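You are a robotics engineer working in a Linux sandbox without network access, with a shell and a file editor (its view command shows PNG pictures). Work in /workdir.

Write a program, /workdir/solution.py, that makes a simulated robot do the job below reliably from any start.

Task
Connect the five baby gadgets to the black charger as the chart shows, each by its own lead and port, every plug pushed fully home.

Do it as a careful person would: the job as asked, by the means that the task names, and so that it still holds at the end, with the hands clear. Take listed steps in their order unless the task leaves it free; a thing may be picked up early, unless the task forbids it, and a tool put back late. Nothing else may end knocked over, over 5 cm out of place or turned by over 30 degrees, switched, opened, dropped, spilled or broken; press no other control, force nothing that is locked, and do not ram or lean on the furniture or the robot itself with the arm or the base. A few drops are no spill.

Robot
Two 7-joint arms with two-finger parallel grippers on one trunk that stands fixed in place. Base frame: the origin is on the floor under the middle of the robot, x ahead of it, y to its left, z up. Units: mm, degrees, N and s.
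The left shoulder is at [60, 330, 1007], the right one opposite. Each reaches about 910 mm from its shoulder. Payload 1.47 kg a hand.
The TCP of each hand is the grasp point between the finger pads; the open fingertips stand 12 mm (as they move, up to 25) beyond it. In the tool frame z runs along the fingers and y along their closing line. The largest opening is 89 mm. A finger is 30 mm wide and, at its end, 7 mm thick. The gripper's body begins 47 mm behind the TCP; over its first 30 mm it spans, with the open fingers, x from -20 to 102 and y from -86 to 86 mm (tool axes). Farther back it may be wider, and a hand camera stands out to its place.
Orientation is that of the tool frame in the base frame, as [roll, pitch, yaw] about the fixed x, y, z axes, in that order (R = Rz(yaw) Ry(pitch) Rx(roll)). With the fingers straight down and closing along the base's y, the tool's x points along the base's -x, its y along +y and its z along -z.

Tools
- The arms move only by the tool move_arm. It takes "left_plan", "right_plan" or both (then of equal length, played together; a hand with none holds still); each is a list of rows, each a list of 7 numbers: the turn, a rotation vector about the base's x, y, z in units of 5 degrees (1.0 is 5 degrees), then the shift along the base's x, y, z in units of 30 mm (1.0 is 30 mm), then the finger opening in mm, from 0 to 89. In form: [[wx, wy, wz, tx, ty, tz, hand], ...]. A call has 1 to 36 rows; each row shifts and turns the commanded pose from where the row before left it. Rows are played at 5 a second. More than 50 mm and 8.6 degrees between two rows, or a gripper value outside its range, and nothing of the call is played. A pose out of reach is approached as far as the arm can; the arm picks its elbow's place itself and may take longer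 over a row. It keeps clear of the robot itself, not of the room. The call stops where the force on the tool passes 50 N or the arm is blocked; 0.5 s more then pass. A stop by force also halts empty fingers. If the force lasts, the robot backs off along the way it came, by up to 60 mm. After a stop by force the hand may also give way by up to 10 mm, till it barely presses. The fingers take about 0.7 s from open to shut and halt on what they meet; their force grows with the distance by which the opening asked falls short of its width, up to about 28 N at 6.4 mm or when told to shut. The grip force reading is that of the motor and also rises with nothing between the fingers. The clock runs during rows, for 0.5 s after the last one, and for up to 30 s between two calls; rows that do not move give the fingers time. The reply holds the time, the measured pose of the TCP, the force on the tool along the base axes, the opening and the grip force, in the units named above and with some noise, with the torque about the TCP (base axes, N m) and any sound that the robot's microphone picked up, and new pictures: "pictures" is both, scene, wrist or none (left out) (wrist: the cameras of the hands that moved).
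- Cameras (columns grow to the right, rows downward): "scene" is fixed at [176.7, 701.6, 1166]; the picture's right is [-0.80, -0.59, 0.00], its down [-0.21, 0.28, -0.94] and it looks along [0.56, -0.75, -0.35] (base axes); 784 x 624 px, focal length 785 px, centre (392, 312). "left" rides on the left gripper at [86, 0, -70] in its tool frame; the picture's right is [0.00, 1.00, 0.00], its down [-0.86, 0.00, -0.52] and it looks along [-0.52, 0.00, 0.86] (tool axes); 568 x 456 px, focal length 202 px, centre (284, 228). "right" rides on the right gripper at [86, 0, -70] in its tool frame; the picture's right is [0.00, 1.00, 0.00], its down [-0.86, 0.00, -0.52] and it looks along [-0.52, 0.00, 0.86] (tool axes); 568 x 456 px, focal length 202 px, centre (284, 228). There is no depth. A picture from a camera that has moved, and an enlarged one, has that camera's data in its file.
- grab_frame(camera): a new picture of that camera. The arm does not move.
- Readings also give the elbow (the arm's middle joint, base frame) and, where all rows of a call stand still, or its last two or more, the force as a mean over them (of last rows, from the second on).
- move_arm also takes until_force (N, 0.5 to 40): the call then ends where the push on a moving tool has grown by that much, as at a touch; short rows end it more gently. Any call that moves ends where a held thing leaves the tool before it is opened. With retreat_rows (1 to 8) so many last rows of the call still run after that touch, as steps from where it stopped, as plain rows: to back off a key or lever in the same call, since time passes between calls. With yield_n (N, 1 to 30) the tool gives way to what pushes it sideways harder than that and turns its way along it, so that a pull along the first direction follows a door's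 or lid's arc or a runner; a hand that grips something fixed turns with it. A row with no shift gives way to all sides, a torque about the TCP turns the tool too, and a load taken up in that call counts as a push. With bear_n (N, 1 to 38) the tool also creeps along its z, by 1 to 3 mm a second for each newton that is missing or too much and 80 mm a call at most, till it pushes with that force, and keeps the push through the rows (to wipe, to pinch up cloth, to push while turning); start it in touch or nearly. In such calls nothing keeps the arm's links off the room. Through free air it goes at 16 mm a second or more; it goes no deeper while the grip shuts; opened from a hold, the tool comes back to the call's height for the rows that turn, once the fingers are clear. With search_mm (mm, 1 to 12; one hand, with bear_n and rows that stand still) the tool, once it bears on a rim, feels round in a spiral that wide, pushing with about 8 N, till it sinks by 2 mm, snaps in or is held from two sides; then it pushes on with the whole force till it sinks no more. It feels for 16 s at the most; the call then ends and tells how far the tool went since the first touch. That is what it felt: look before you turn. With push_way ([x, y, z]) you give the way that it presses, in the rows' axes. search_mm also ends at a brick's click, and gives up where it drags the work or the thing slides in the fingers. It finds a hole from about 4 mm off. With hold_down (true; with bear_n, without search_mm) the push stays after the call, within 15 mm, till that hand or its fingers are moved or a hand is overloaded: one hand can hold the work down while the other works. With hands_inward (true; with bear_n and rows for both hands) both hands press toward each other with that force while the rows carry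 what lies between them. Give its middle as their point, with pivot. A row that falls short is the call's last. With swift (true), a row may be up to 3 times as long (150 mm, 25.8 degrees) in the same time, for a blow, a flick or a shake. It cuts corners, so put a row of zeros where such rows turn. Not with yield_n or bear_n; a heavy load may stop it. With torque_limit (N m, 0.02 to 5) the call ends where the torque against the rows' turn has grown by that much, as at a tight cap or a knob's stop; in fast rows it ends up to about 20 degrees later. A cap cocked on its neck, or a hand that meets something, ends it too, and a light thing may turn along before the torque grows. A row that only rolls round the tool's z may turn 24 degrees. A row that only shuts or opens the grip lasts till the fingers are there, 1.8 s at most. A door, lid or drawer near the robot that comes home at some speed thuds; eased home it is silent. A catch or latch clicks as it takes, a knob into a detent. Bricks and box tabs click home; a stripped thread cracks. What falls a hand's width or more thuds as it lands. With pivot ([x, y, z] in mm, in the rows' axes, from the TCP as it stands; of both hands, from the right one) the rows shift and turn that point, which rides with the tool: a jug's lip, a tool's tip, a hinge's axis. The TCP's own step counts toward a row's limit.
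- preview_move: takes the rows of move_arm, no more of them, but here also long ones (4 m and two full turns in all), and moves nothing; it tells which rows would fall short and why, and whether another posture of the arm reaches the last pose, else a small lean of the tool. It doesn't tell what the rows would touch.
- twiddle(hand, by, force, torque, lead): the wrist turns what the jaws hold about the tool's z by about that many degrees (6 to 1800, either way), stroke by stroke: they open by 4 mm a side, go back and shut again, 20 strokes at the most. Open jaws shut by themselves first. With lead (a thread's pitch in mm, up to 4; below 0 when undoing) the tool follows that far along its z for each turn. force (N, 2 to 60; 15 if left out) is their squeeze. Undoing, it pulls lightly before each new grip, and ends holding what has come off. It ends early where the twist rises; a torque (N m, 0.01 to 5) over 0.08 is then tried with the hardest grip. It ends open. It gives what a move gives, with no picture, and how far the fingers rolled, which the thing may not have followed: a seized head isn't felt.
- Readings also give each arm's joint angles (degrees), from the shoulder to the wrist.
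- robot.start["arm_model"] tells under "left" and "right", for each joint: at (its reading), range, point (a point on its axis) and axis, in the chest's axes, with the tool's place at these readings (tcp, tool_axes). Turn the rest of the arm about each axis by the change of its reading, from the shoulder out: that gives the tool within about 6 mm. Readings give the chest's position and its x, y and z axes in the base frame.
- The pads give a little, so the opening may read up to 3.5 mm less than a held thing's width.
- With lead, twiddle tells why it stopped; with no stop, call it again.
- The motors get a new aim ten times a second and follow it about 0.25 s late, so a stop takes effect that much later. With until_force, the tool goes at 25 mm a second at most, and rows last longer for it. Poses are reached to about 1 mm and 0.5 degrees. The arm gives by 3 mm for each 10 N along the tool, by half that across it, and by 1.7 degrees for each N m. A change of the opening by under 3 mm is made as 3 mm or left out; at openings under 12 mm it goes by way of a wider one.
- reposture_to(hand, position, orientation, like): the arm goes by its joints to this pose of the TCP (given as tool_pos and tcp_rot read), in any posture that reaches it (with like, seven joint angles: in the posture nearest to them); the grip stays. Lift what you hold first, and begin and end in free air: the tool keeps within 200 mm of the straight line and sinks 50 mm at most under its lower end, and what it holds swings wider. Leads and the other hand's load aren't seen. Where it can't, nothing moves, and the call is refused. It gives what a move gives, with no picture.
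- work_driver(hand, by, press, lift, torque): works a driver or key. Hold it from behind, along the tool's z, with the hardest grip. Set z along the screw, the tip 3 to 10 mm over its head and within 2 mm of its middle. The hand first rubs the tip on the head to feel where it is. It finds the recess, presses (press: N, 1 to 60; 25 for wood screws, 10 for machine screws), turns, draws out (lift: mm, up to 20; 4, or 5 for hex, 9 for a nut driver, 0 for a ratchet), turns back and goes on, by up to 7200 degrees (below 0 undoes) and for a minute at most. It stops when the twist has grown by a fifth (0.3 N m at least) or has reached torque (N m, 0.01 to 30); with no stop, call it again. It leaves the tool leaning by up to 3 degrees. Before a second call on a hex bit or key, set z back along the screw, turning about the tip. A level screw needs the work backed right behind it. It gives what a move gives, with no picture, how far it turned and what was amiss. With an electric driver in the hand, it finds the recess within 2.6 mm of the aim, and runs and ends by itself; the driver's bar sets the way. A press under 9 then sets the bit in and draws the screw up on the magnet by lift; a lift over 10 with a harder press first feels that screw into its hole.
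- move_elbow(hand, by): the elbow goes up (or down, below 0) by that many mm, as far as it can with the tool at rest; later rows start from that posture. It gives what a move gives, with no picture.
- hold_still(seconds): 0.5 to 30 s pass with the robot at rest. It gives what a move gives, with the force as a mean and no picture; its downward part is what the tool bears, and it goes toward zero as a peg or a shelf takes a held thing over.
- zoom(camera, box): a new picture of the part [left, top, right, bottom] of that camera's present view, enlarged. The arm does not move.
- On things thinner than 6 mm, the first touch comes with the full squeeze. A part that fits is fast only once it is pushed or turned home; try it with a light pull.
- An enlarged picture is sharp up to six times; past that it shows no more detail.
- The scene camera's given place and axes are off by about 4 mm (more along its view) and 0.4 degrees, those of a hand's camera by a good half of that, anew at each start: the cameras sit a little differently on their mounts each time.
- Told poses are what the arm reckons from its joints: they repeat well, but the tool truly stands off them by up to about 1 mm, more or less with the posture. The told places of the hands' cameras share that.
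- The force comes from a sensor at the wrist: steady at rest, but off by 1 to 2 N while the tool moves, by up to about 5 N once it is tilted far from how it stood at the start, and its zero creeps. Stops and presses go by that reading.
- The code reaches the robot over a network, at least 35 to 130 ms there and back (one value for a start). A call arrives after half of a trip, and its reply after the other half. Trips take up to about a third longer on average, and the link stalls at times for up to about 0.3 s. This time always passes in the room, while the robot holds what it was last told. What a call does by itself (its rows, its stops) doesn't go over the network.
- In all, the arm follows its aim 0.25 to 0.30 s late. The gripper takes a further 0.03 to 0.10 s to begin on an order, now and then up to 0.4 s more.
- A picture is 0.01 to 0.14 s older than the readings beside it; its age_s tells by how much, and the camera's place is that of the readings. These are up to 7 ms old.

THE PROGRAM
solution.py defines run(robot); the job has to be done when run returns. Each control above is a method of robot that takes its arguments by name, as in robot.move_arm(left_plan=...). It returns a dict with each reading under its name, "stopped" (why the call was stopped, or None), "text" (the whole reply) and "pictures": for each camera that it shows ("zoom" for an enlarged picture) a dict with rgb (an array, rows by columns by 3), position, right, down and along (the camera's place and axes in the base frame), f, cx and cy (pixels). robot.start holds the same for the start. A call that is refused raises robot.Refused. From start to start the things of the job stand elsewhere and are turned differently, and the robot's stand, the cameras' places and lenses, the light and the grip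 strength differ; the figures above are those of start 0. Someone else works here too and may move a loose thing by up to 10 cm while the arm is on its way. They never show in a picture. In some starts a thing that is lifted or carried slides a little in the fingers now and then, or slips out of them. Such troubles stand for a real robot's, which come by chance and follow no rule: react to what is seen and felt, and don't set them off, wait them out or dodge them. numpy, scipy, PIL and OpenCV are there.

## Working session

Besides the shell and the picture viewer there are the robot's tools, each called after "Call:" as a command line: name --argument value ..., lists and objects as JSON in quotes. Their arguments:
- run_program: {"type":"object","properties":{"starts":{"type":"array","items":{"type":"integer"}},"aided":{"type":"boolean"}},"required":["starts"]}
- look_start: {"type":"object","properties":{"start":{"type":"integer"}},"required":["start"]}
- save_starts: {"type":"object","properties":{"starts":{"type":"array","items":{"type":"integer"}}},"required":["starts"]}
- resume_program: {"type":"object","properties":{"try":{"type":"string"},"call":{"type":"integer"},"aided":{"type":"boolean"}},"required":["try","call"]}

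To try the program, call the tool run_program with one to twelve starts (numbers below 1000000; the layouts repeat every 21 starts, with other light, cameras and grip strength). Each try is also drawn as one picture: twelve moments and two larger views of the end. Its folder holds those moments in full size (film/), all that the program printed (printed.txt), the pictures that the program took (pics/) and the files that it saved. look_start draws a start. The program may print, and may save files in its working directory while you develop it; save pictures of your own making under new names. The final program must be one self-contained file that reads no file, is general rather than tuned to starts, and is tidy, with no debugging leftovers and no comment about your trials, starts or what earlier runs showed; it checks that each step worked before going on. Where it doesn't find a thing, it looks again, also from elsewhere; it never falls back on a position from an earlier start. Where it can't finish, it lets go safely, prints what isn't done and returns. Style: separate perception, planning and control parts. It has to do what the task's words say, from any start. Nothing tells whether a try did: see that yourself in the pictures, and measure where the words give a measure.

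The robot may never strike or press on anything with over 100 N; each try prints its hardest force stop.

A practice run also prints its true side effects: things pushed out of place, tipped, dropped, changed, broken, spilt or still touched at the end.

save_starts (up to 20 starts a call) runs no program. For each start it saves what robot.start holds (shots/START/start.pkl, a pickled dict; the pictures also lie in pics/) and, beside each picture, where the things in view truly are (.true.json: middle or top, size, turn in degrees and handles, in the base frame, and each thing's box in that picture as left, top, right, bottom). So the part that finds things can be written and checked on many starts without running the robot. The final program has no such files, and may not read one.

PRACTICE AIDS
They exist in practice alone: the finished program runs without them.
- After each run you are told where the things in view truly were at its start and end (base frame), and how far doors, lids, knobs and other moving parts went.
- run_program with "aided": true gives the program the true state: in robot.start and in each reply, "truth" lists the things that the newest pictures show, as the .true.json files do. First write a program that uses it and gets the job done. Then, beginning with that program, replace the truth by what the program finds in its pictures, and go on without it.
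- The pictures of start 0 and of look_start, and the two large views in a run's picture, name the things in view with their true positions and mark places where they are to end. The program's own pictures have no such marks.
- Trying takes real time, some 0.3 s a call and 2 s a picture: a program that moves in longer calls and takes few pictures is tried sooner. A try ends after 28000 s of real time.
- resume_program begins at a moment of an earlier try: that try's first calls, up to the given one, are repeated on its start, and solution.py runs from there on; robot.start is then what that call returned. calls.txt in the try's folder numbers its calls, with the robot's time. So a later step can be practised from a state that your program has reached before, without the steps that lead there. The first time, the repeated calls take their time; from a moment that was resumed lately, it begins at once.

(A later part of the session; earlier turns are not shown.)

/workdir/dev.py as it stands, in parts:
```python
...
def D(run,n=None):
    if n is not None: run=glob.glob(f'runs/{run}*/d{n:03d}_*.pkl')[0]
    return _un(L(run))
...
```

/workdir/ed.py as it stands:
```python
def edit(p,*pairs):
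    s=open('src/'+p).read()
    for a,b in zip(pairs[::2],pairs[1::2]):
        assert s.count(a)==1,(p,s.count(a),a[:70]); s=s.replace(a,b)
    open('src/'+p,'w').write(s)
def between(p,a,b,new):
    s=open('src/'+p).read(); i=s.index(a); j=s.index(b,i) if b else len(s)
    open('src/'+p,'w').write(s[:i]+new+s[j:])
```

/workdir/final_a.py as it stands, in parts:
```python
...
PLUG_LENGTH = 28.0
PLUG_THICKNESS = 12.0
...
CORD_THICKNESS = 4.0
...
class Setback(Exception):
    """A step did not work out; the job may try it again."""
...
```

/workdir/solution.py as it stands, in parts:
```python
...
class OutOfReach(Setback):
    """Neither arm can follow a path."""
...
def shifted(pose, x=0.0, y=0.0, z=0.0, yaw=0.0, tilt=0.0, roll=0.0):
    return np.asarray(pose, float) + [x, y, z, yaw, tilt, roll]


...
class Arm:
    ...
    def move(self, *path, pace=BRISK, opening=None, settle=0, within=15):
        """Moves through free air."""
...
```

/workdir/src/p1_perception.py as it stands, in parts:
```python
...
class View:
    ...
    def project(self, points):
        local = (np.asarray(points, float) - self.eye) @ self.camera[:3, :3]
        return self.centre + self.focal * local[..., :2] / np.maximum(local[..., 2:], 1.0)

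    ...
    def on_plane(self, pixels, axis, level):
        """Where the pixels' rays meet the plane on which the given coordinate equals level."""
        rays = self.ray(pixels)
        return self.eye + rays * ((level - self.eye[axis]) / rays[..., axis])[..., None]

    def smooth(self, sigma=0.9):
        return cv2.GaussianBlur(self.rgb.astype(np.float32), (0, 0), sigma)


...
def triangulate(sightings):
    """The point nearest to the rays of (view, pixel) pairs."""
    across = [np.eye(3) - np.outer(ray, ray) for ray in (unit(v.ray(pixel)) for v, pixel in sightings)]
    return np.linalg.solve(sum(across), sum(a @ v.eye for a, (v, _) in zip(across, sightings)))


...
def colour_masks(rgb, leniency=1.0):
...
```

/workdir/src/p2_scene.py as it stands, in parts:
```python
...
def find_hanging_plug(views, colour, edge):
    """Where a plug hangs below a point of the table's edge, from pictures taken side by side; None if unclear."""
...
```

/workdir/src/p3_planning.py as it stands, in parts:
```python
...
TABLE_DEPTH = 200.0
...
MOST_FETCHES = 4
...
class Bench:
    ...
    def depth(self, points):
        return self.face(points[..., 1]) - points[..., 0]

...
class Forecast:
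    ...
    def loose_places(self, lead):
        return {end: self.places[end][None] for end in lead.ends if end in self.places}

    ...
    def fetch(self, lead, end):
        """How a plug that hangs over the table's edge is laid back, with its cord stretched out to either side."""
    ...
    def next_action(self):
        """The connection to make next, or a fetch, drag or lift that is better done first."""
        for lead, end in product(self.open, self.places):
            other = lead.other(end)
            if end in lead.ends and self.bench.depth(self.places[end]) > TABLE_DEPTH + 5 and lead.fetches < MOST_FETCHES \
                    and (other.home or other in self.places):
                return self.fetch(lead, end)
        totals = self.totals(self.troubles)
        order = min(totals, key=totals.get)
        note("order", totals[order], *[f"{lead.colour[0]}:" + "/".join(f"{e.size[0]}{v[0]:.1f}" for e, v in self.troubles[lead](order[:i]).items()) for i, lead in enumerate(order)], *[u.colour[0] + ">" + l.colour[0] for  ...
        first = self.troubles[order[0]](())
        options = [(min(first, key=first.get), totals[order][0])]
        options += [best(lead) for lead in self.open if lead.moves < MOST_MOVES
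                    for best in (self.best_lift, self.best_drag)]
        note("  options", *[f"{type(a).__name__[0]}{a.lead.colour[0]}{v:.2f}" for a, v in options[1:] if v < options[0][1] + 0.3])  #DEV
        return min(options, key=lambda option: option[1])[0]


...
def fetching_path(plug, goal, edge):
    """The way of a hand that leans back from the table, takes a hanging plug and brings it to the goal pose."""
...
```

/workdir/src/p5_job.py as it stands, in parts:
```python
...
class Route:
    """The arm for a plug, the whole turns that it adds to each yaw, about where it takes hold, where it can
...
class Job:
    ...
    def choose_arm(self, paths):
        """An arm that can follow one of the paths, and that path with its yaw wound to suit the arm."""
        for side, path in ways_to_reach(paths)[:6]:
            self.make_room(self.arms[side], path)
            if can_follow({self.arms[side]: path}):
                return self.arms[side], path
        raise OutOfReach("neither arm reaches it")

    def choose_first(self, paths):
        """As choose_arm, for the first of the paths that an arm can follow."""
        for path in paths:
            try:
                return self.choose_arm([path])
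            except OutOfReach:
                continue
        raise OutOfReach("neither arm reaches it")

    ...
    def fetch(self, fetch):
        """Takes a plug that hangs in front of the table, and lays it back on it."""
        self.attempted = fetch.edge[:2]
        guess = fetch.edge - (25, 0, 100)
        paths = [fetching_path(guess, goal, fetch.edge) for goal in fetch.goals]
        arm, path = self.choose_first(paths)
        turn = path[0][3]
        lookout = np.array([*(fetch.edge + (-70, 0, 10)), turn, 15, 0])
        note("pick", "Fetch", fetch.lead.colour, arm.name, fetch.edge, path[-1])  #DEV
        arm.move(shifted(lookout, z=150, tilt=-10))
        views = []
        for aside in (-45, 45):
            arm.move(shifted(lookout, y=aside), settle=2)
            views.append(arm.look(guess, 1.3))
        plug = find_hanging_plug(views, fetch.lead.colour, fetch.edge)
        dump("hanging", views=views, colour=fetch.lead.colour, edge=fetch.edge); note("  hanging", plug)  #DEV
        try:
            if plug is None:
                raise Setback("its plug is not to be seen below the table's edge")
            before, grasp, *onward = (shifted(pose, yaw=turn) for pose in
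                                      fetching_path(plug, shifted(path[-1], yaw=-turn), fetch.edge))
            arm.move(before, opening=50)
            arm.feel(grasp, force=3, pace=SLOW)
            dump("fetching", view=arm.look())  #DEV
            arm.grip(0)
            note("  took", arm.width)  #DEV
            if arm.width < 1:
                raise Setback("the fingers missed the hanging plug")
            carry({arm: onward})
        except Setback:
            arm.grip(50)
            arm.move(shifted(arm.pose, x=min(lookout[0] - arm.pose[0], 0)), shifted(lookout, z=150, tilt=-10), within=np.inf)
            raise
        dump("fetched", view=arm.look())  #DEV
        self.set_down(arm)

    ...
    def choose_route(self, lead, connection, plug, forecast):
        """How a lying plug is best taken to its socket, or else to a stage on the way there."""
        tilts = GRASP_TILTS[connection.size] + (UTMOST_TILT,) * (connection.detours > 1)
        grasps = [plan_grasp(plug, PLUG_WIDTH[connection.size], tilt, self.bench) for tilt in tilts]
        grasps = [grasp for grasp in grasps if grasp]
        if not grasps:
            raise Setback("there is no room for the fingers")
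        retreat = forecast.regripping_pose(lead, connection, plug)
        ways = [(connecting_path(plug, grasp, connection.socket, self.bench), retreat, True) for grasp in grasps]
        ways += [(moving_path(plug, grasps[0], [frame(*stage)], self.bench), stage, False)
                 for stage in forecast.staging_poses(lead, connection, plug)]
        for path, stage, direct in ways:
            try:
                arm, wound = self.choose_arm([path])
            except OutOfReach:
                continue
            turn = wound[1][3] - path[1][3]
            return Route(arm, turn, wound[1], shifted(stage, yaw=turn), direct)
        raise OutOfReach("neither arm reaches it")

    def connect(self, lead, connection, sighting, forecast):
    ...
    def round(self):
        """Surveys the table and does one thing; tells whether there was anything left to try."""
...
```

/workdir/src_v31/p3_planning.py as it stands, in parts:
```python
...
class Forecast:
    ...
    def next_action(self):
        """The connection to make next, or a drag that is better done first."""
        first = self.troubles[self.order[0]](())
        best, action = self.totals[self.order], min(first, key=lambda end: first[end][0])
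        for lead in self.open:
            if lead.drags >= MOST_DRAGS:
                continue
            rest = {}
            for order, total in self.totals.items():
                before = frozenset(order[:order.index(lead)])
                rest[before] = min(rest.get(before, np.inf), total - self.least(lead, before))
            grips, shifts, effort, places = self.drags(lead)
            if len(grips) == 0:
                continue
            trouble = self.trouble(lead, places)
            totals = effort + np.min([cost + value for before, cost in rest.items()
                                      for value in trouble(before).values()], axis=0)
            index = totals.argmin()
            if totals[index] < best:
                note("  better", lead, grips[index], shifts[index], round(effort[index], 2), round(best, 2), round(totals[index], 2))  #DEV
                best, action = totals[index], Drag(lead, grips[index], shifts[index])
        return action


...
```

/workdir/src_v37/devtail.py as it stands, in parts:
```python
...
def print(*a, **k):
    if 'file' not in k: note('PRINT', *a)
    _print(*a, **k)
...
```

```bash
cd /workdir; cat ed.py; cat > e.py <<'EOF'
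from ed import *
between('p2_scene.py','def find_hanging_plug','def fit_lying_plug','''def find_hanging_plug(views, colour, edge):
    """Where a plug hangs below a point of the table's edge, from pictures taken side by side; None if unclear."""
    sightings = []
    for view in views:
        mask = colour_masks(view.smooth(1.0))[colour].astype(np.uint8)
        pixels = np.argwhere(mask)[:, ::-1] + 0.5
        points = view.on_plane(pixels, 0, edge[0] - 25)
        _, aside, up = (points - edge).T
        thickness = 2 * cv2.distanceTransform(mask, cv2.DIST_L2, 5)[mask > 0] * view.depth(points) / view.focal
        thickness *= (np.abs(aside) < 130) & (-350 < up) & (up < 10)
        if thickness.max(initial=0) < 2 * CORD_THICKNESS:
            return None
        stoutest = pixels[thickness.argmax()]
        near = np.linalg.norm(pixels - stoutest, axis=1) * view.depth(points) / view.focal < PLUG_LENGTH
        sightings.append((view, pixels[near & (thickness > 0.7 * thickness.max())].mean(axis=0)))
    point = triangulate(sightings)
    agreed = all(np.linalg.norm(view.project(point) - pixel) < 12 for view, pixel in sightings)
    return point if agreed and -120 < point[0] - edge[0] < 25 else None


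''')
EOF
python e.py; cat > t.py <<'EOF'
from dev import *
for r,n in (('036',2),('036',4),('036',6),('036',8),('037',2)):
    d=D(r,n); print(r,n,find_hanging_plug(d['views'],d['colour'],d['edge']), [v.eye for v in d['views']], d['views'][0].focal)
    for view in d['views']:
        edge=d['edge']
        mask = colour_masks(view.smooth(1.0))['blue'].astype(np.uint8)
        pixels = np.argwhere(mask)[:, ::-1] + 0.5
        points = view.on_plane(pixels, 0, edge[0] - 25)
        th = 2 * cv2.distanceTransform(mask, cv2.DIST_L2, 5)[mask > 0] * view.depth(points) / view.focal
        up=points[:,2]-edge[2]
        print('   ',[round(th[(up>a)&(up<=a+30)].max(initial=0),1) for a in range(-420,30,30)])
EOF
python t.py
```

```text
def edit(p,*pairs):
    s=open('src/'+p).read()
    for a,b in zip(pairs[::2],pairs[1::2]):
        assert s.count(a)==1,(p,s.count(a),a[:70]); s=s.replace(a,b)
    open('src/'+p,'w').write(s)
def between(p,a,b,new):
    s=open('src/'+p).read(); i=s.index(a); j=s.index(b,i) if b else len(s)
    open('src/'+p,'w').write(s[:i]+new+s[j:])
036 2 [451.94 313.2  522.07] [array([267.66, 252.69, 756.9 ]), array([267.86, 343.09, 757.01])] 262.7
    [np.float64(0.0), np.float64(0.0), np.float64(0.0), np.float64(0.0), np.float64(0.0), np.float64(25.0), np.float64(25.4), np.float64(7.8), np.float64(7.2), np.float64(7.0), np.float64(6.8), np.float64(4.9), np.float64(6.3), np.float64(7.6), np.float64(5.8)]
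    [np.float64(0.0), np.float64(0.0), np.float64(0.0), np.float64(0.0), np.float64(0.0), np.float64(23.1), np.float64(24.3), np.float64(8.2), np.float64(7.2), np.float64(7.0), np.float64(5.1), np.float64(6.5), np.float64(6.2), np.float64(7.6), np.float64(7.2)]
036 4 [451.72 313.13 522.3 ] [array([267.46, 258.98, 758.52]), array([267.36, 348.28, 757.62])] 262.7
    [np.float64(0.0), np.float64(0.0), np.float64(0.0), np.float64(0.0), np.float64(0.0), np.float64(25.2), np.float64(25.1), np.float64(8.2), np.float64(7.3), np.float64(7.4), np.float64(6.2), np.float64(5.0), np.float64(6.3), np.float64(7.5), np.float64(5.8)]
    [np.float64(0.0), np.float64(0.0), np.float64(0.0), np.float64(0.0), np.float64(0.0), np.float64(23.2), np.float64(23.7), np.float64(8.2), np.float64(7.3), np.float64(7.1), np.float64(5.1), np.float64(5.8), np.float64(6.4), np.float64(7.6), np.float64(6.0)]
036 6 [451.89 313.13 522.03] [array([267.66, 248.98, 757.12]), array([267.36, 340.19, 757.4 ])] 262.7
    [np.float64(0.0), np.float64(0.0), np.float64(0.0), np.float64(0.0), np.float64(0.0), np.float64(25.8), np.float64(25.4), np.float64(7.5), np.float64(7.3), np.float64(7.0), np.float64(5.3), np.float64(6.4), np.float64(6.5), np.float64(7.6), np.float64(5.9)]
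    [np.float64(0.0), np.float64(0.0), np.float64(0.0), np.float64(0.0), np.float64(0.0), np.float64(23.1), np.float64(23.9), np.float64(7.8), np.float64(7.3), np.float64(7.0), np.float64(5.1), np.float64(6.4), np.float64(6.4), np.float64(7.6), np.float64(6.1)]
036 8 [451.   313.11 523.4 ] [array([267.76, 252.79, 756.6 ]), array([267.76, 342.89, 757.51])] 262.7
    [np.float64(0.0), np.float64(0.0), np.float64(0.0), np.float64(0.0), np.float64(0.0), np.float64(25.0), np.float64(24.9), np.float64(9.3), np.float64(7.2), np.float64(7.0), np.float64(5.1), np.float64(6.5), np.float64(6.5), np.float64(7.5), np.float64(5.9)]
    [np.float64(0.0), np.float64(0.0), np.float64(0.0), np.float64(0.0), np.float64(0.0), np.float64(23.1), np.float64(23.2), np.float64(8.2), np.float64(7.6), np.float64(7.0), np.float64(5.1), np.float64(5.8), np.float64(5.6), np.float64(7.6), np.float64(6.0)]
037 2 [451.08 312.86 522.89] [array([316.85, 252.78, 795.92]), array([316.45, 342.28, 795.32])] 262.7
    [np.float64(0.0), np.float64(0.0), np.float64(0.0), np.float64(0.0), np.float64(9.1), np.float64(26.3), np.float64(23.2), np.float64(8.8), np.float64(8.2), np.float64(7.8), np.float64(7.0), np.float64(6.3), np.float64(6.0), np.float64(6.4), np.float64(6.6)]
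    [np.float64(0.0), np.float64(0.0), np.float64(0.0), np.float64(0.0), np.float64(7.6), np.float64(24.2), np.float64(23.2), np.float64(8.7), np.float64(7.7), np.float64(7.6), np.float64(7.0), np.float64(6.6), np.float64(5.7), np.float64(6.5), np.float64(5.7)]
```

```bash
cd /workdir; cat > e.py <<'EOF'
from ed import *
edit('p2_scene.py','thickness.max(initial=0) < 2 * CORD_THICKNESS','thickness.max(initial=0) < PLUG_THICKNESS')
edit('p5_job.py','''            if arm.width < 1:
                raise Setback("the fingers missed''','''            if arm.width < CORD_THICKNESS + 2:
                raise Setback("the fingers missed''')
EOF
python e.py; python build.py 035_start355 22 e_drop.py
```

```text
2461 lines
```

Call:
resume_program --try "035_start355" --call 155

```text
start 355: the program ran to its end; ended at 500 s after 144 calls; force stops 0; side effects: none; picture: runs/038_start355/film.png
truly, at the start (base frame, mm): yellow lead middle [594.0, 155.0, 743.0]; large yellow plug middle [641.0, 15.0, 746.0], turned -162.0 degrees; small yellow plug middle [548.0, 294.0, 746.0], turned 18.0 degrees; blue lead middle [603.0, -10.0, 743.0]; large blue plug middle [601.0, -222.0, 746.0], turned 179.0 degrees; small blue plug middle [606.0, 202.0, 746.0], turned -3.0 degrees; green lead middle [562.0, -3.0, 743.0]; large green plug middle [560.0, 209.0, 746.0], turned 1.0 degrees; small green plug middle [565.0, -215.0, 746.0], turned -179.0 degrees; red lead middle [623.0, -217.0, 743.0]; large red plug middle [649.0, -72.0, 746.0], turned -10.0 degrees; small red plug middle [591.0, -362.0, 746.0], turned 166.0 degrees; purple lead middle [518.0, -137.0, 743.0]; large purple plug middle [528.0, 85.0, 746.0], turned -3.0 degrees; small purple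 plug middle [507.0, -358.0, 746.0], turned 177.0 degrees; stroller fan middle [726.0, -243.0, 820.0], turned -90.0 degrees
truly, at the end (base frame, mm): yellow lead middle [574.0, 176.0, 753.0]; large yellow plug middle [674.0, 108.0, 777.0], turned -90.0 degrees; small yellow plug middle [574.0, 303.0, 746.0], turned -24.0 degrees; blue lead middle [552.0, 243.0, 750.0]; large blue plug middle [596.0, 77.0, 746.0], turned -138.0 degrees; small blue plug middle [675.0, 317.0, 777.0], turned -90.0 degrees; green lead middle [545.0, -199.0, 743.0]; large green plug middle [557.0, 13.0, 746.0], turned -3.0 degrees; small green plug middle [535.0, -410.0, 746.0], turned 177.0 degrees; red lead middle [623.0, -217.0, 743.0]; large red plug middle [649.0, -72.0, 746.0], turned -10.0 degrees; small red plug middle [591.0, -362.0, 746.0], turned 166.0 degrees; purple lead middle [518.0, -137.0, 743.0]; large purple plug middle [528.0, 85.0, 746.0], turned -3.0 degrees; small purple plug middle [507.0, -358.0, 746.0], turned 177.0 degrees; night light middle [727.0, 317.0, 809.0], turned -90.0 degrees
```

```bash
cd /workdir; cut -c1-260 runs/038_start355/log.txt | grep -v "dump" | head -70
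```

```text
[0 0s] == checkpoint
[2 254s]   reposture left [   5.7    4.8    6.   103.3    0.5   77.  -168.5] 254.4
[7 256s] survey ly[641, 16, -72]19 sy[549, 295, 108]15 lg[557, 9, 87]18 sg[536, -412, -93]14 lr[650, -74, 79]18 sr[593, -362, -104]15 lp[529, 82, 86]18 sp[508, -360, -94]15
[7 256s]   hidden large blue plug [472.2 299.1]
[9 259s] pick Fetch blue left [489.9 299.1 739.8] [589.9 -14.9 789.8  90.  -20.    0. ]
[14 266s]   hanging [451.4 312.9 522.8]
[18 272s]   took 20.5
[28 307s]   short left [570.9  32.  909.8 439.3   5.    0. ] [ -1.   -0.7 -83.2  -0.1 -19.4  -0.2] None [-0.2  0.1 -0.2] [  34.5   79.6  -66.6   27.7 -101.1  -89.    88.1]
[28 307s] == checkpoint
[29 309s]   short left [640.  231.1 969.8 360.   -5.    0. ] [ -70.2 -195.3 -140.8   77.8   -9.4   -0.2] None [ 0.   0.4 -0.3] [  34.1   79.4  -66.5   27.7 -101.3  -89.6   86.5]
[29 309s]   short right [ 639.9 -268.9  969.8 -360.    -5.     0. ] [  0.8 -41.7  -0.4  -0.1  -0.    0. ] None [ 0.  -0.2 -0.5] [ 41.6  39.2 -59.   79.1  31.9  84.8 163.2]
[30 315s]   reposture left [  -0.1   28.3   12.8   78.2   -5.1   79.  -167.4] 314.7
[31 322s]   reposture right [  -0.8   26.9    9.    79.8   -3.7   78.5 -171.9] 322.1
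[35 322s] survey ly[641, 16, -71]19 sy[549, 295, 110]14 lb[570, 11, -76]19 lg[537, -411, -93]14 sg[554, 3, 104]12 lr[650, -74, 79]19 sr[593, -362, -103]15 lp[528, 82, 92]17 sp[508, -360, -94]14
[35 322s] order [4.2] b:l1.0 y:l0.9/s1.2 r:l0.7/s1.2 g:l1.4/s2.0 p:l0.9/s0.1 b>y
[35 322s]   options Db3.82 Dr4.23
[36 322s] pick Drag blue left [517.2 158.1] [90 60] [517.7 163.5 764.5 283.6   0.    0. ]
[42 341s]   touch True 0.67 0.5 [0.2 0.2 0.3] Grasp(pose=array([517.9, 164.5, 764.5, 284.3,   0. ,   0. ]), opening=np.float64(16.0), cost=np.float64(0.0), over_cord=np.False_)
[44 343s]   took 2.9
[52 356s] == checkpoint
[57 359s] survey ly[641, 16, -71]19 sy[549, 295, 107]15 lb[597, 78, -53]19 lg[557, 9, 87]18 sg[536, -411, -93]14 lr[650, -74, 79]18 sr[593, -362, -103]15 lp[529, 82, 86]18 sp[508, -360, -94]14
[57 359s] order [2.] y:l0.6/s0.6 b:l0.6 r:l0.7/s1.2 g:l0.1/s1.2 p:l0.9/s0.1
[57 359s]   options Dy2.13 Dr2.09
[59 366s] pick large yellow plug right 0.0  tilt 7.0
[61 370s]   fits 0.83 l0 [641.8, 14.5, 745.5, -72.3, -0.3, 2.2] 0.53 s1 [640.8, 15.9, 747.4, -88.1, -0.3, -3.3]
[63 371s]   fits 0.82 l0 [641.4, 14.6, 745.8, -71.9, -1.4, 0.4] 0.53 s0 [641.0, 15.5, 746.9, -82.3, -0.6, -3.5]
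[66 377s]   touch True 0.06 0.5 [-0.3 -0.2  0.1] Grasp(pose=array([635.7,  21.6, 769. , -71.9,   7. ,   8. ]), opening=np.float64(30.835038605760392), cost=np.float64(4.0), over_cord=np.False_)
[69 379s]   held 18.7 was [  5.3  -0.  -24.4   0.   -8.1  -7.6] is [  5.1  -0.  -24.5   0.   -7.8  -8.6] 0.97
[75 390s]   held 18.7 was [  5.1  -0.  -24.5   0.   -7.8  -8.6] is [  5.2   0.  -24.4  -0.   -7.6  -7.9] 0.99
[75 390s]   socket 1 [-0.  -0.   0.1] 0.96
[77 393s]   aim 59.34 [-0.4  0.2 -0.2 -0.1 -0.3 -0. ]
[77 393s]   @ before push
[80 395s]   adv 1.5 56.5/0/0,-0 57.6/1/0,0 59.1/4/-0,2
[82 397s]   adv 12 60.0/6/-1,2 60.4/9/-2,3
[88 402s]   adv 32.0 61.9/12/-3,4 62.1/14/-3,4 62.8/17/-4,4 62.9/20/-4,4 63.1/22/-3,4 67.5/17/-1,1*
[90 404s]   push True  67.6/21/-3,2* e67.6/2/1,0 18.7
[93 408s] == checkpoint
[98 410s] survey sy[539, 307, 74]15 lb[597, 78, -52]19 lg[558, 8, 86]18 sg[537, -412, -94]14 lr[650, -74, 79]18 sr[593, -362, -103]15 lp[529, 82, 87]18 sp[508, -360, -94]15
[99 410s] DROP small yellow plug [430.5 217.1 764.8 155.8   0.    0. ]
[105 425s]   touch True 3.97 0.58 [-0.3 -0.2  1.2] Grasp(pose=array([536.9, 302.4, 764.5,  73.1,   0. ,   0. ]), opening=np.float64(26.815801798075295), cost=np.float64(6.224949798994366), over_cord=np.True_)
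[107 427s]   took 14.0
[114 442s] == checkpoint
[116 448s]   reposture left [   7.7    4.9    3.8  103.2    0.7   77.  -168.6] 447.9
[121 450s] survey lb[597, 76, -53]19 lg[557, 9, 88]18 sg[537, -412, -94]14 lr[651, -74, 78]19 sr[593, -362, -104]15 lp[529, 82, 87]18 sp[508, -360, -94]14
[121 450s]   hidden small yellow plug [470.2 187.1]
[122 454s]   short left [639.9 598.7 969.8   0.   -5.    0. ] [ -0.9 -19.6  -1.5   0.4   0.1  -0.1] None [ 0.1 -0.4  0. ] [ -55.1   75.8  106.2   56.5  -86.1  116.  -175.3]
[123 461s]   reposture left [  6.9  61.6 -78.1  53.8  56.8 100.9 133.5] 461.2
[124 461s]   preview right hand would fall short: row 11, 12, 13 (row 11: the arm is stretched; short by 28.0 mm and 14.0 degrees; no clear posture reaches the last pose from here; it does with the tool turned by [21.0, -20.0, -7.0] degrees about the base axes
[125 461s] pick Fetch yellow left [490.2 187.1 739.8] [575.7 298.7 789.8 270.  -20.    0. ]
[130 468s]   hanging [448.4 166.  661.2]
[134 474s]   took 18.0
[144 500s] == checkpoint
[144 500s] PRINT time cap
```

View /workdir/runs/038_start355/film.png

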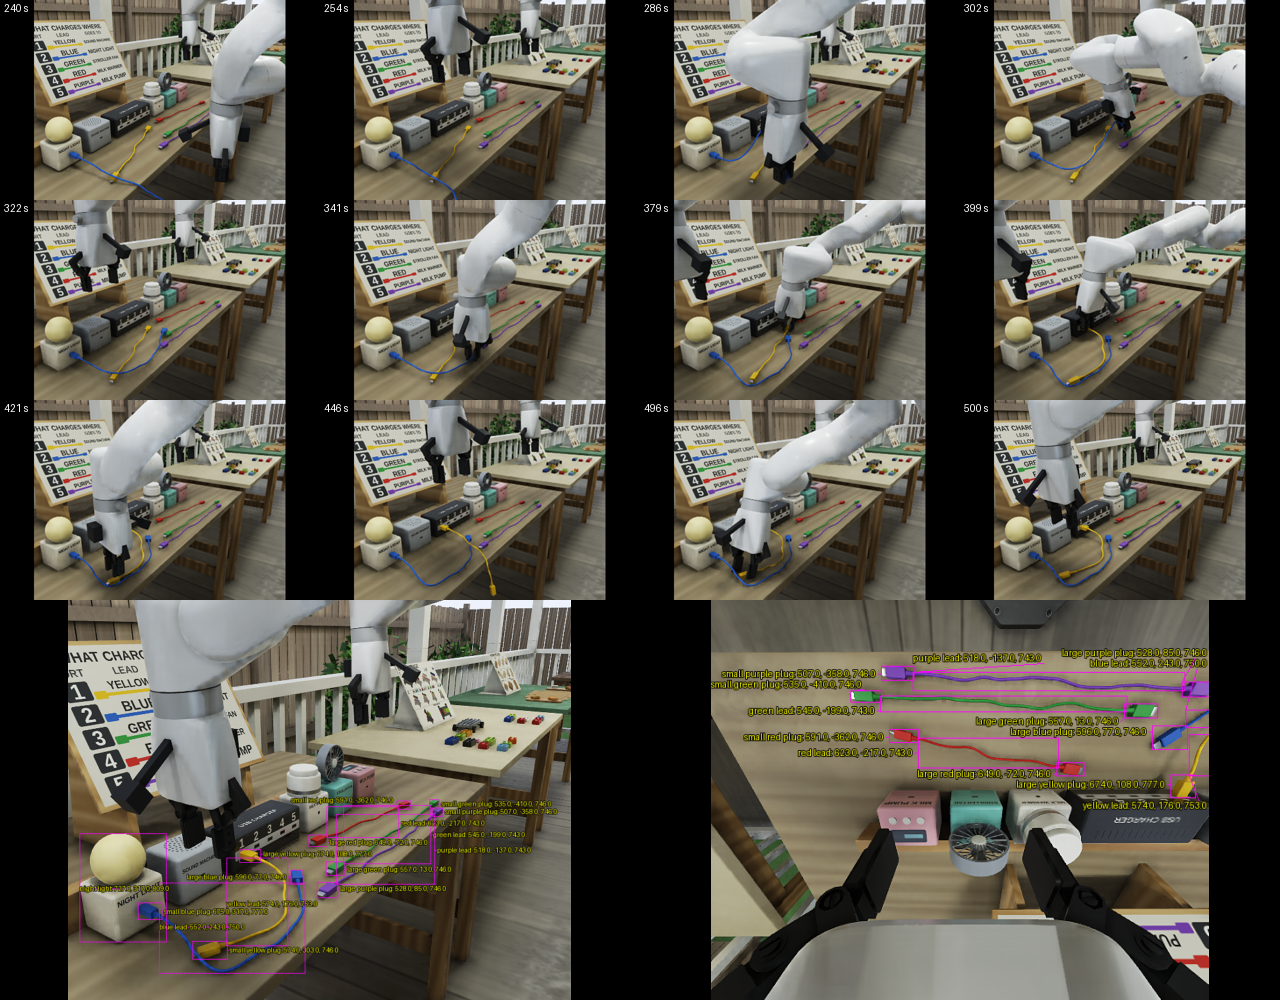

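```bash
cd /workdir; sed -n 150,190p runs/038_start355/calls.txt | cut -c1-200; ls runs/038_start355 | head -40
```

```text
150 223.6 s move_arm
151 230.7 s move_arm
152 237.8 s move_arm
153 239.0 s move_arm
154 240.1 s move_arm
155 241.3 s move_arm
156 247.3 s move_arm
157 254.4 s reposture_to
158 256.5 s move_arm
159 256.5 s zoom
160 256.6 s zoom
161 256.7 s zoom
162 256.8 s zoom
163 259.1 s move_arm
164 259.2 s preview_move
165 261.9 s move_arm
166 263.9 s move_arm
167 263.9 s zoom
168 265.6 s move_arm
169 265.6 s zoom
170 268.7 s move_arm
171 270.7 s move_arm
172 270.8 s grab_frame
173 272.3 s move_arm
174 273.1 s move_arm
175 285.8 s move_arm
176 299.7 s move_arm
177 301.6 s move_arm
178 301.7 s grab_frame
179 302.6 s move_arm
180 304.0 s move_arm
181 305.4 s move_arm
182 306.4 s move_arm
183 307.3 s move_arm
184 308.7 s move_arm
185 314.7 s reposture_to
186 322.1 s reposture_to
187 322.1 s zoom
188 322.2 s zoom
189 322.3 s zoom
190 322.4 s zoom
calls.txt
d001_survey.pkl
d002_hanging.pkl
d003_fetching.pkl
d004_fetched.pkl
d005_survey.pkl
d006_survey.pkl
d007_lying.pkl
d008_held.pkl
d009_held.pkl
d010_survey.pkl
d011_survey.pkl
d012_hanging.pkl
d013_fetching.pkl
d014_fetched.pkl
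film
film.png
log.txt
pics
printed.txt
solution.py
states.txt
```

```bash
cd /workdir; cat > e.py <<'EOF'
from ed import *
edit('p3_planning.py','''        for lead, end in product(self.open, self.places):
            other = lead.other(end)
            if end in lead.ends and self.bench.depth(self.places[end]) > TABLE_DEPTH + 5 and lead.fetches < MOST_FETCHES \\
                    and (other.home or other in self.places):
                return self.fetch(lead, end)
''','''        for lead in self.open:
            if lead.fetches < MOST_FETCHES and all(end.home or end in self.places for end in lead.ends):
                for end in self.loose_places(lead):
                    if self.bench.depth(self.places[end]) > TABLE_DEPTH + 5:
                        return self.fetch(lead, end)
''')
edit('p5_job.py','''        """As choose_arm, for the first of the paths that an arm can follow."""
        for path in paths:
            try:
                return self.choose_arm([path])
''','''        """The index of the first of the paths that an arm can follow, and then what choose_arm gives for it."""
        for index, path in enumerate(paths):
            try:
                return index, *self.choose_arm([path])
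''',
'''        for path, stage, direct in ways:
            try:
                arm, wound = self.choose_arm([path])
            except OutOfReach:
                continue
            turn = wound[1][3] - path[1][3]
            return Route(arm, turn, wound[1], shifted(stage, yaw=turn), direct)
        raise OutOfReach("neither arm reaches it")
''','''        index, arm, wound = self.choose_first([path for path, _, _ in ways])
        path, stage, direct = ways[index]
        turn = wound[1][3] - path[1][3]
        return Route(arm, turn, wound[1], shifted(stage, yaw=turn), direct)
''',
'''        paths = [fetching_path(guess, goal, fetch.edge) for goal in fetch.goals]
        arm, path = self.choose_first(paths)
        turn = path[0][3]
        lookout = np.array([*(fetch.edge + (-70, 0, 10)), turn, 15, 0])
''','''        index, arm, path = self.choose_first([fetching_path(guess, goal, fetch.edge) for goal in fetch.goals])
        turn = path[0][3]
        lookout = np.array([*(fetch.edge + (-70, 0, 10)), turn, 15, 0])
        above = shifted(lookout, z=150, tilt=-10)
''',
'''        arm.move(shifted(lookout, z=150, tilt=-10))
''','''        arm.move(above)
''',
'''            before, grasp, *onward = (shifted(pose, yaw=turn) for pose in
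                                      fetching_path(plug, shifted(path[-1], yaw=-turn), fetch.edge))
''','''            before, grasp, *onward = (shifted(pose, yaw=turn)
                                      for pose in fetching_path(plug, fetch.goals[index], fetch.edge))
''',
'''arm.pose[0], 0)), shifted(lookout, z=150, tilt=-10), within=np.inf)''','''arm.pose[0], 0)), above, within=np.inf)''')
EOF
python e.py; python build.py final; awk 'length>120' solution.py; python -m pyflakes solution.py 2>&1 | head; rm -rf src_v38; cp -r src src_v38; python build.py
```

```text
2312 lines
python3.13: No module named pyflakes
2431 lines
```

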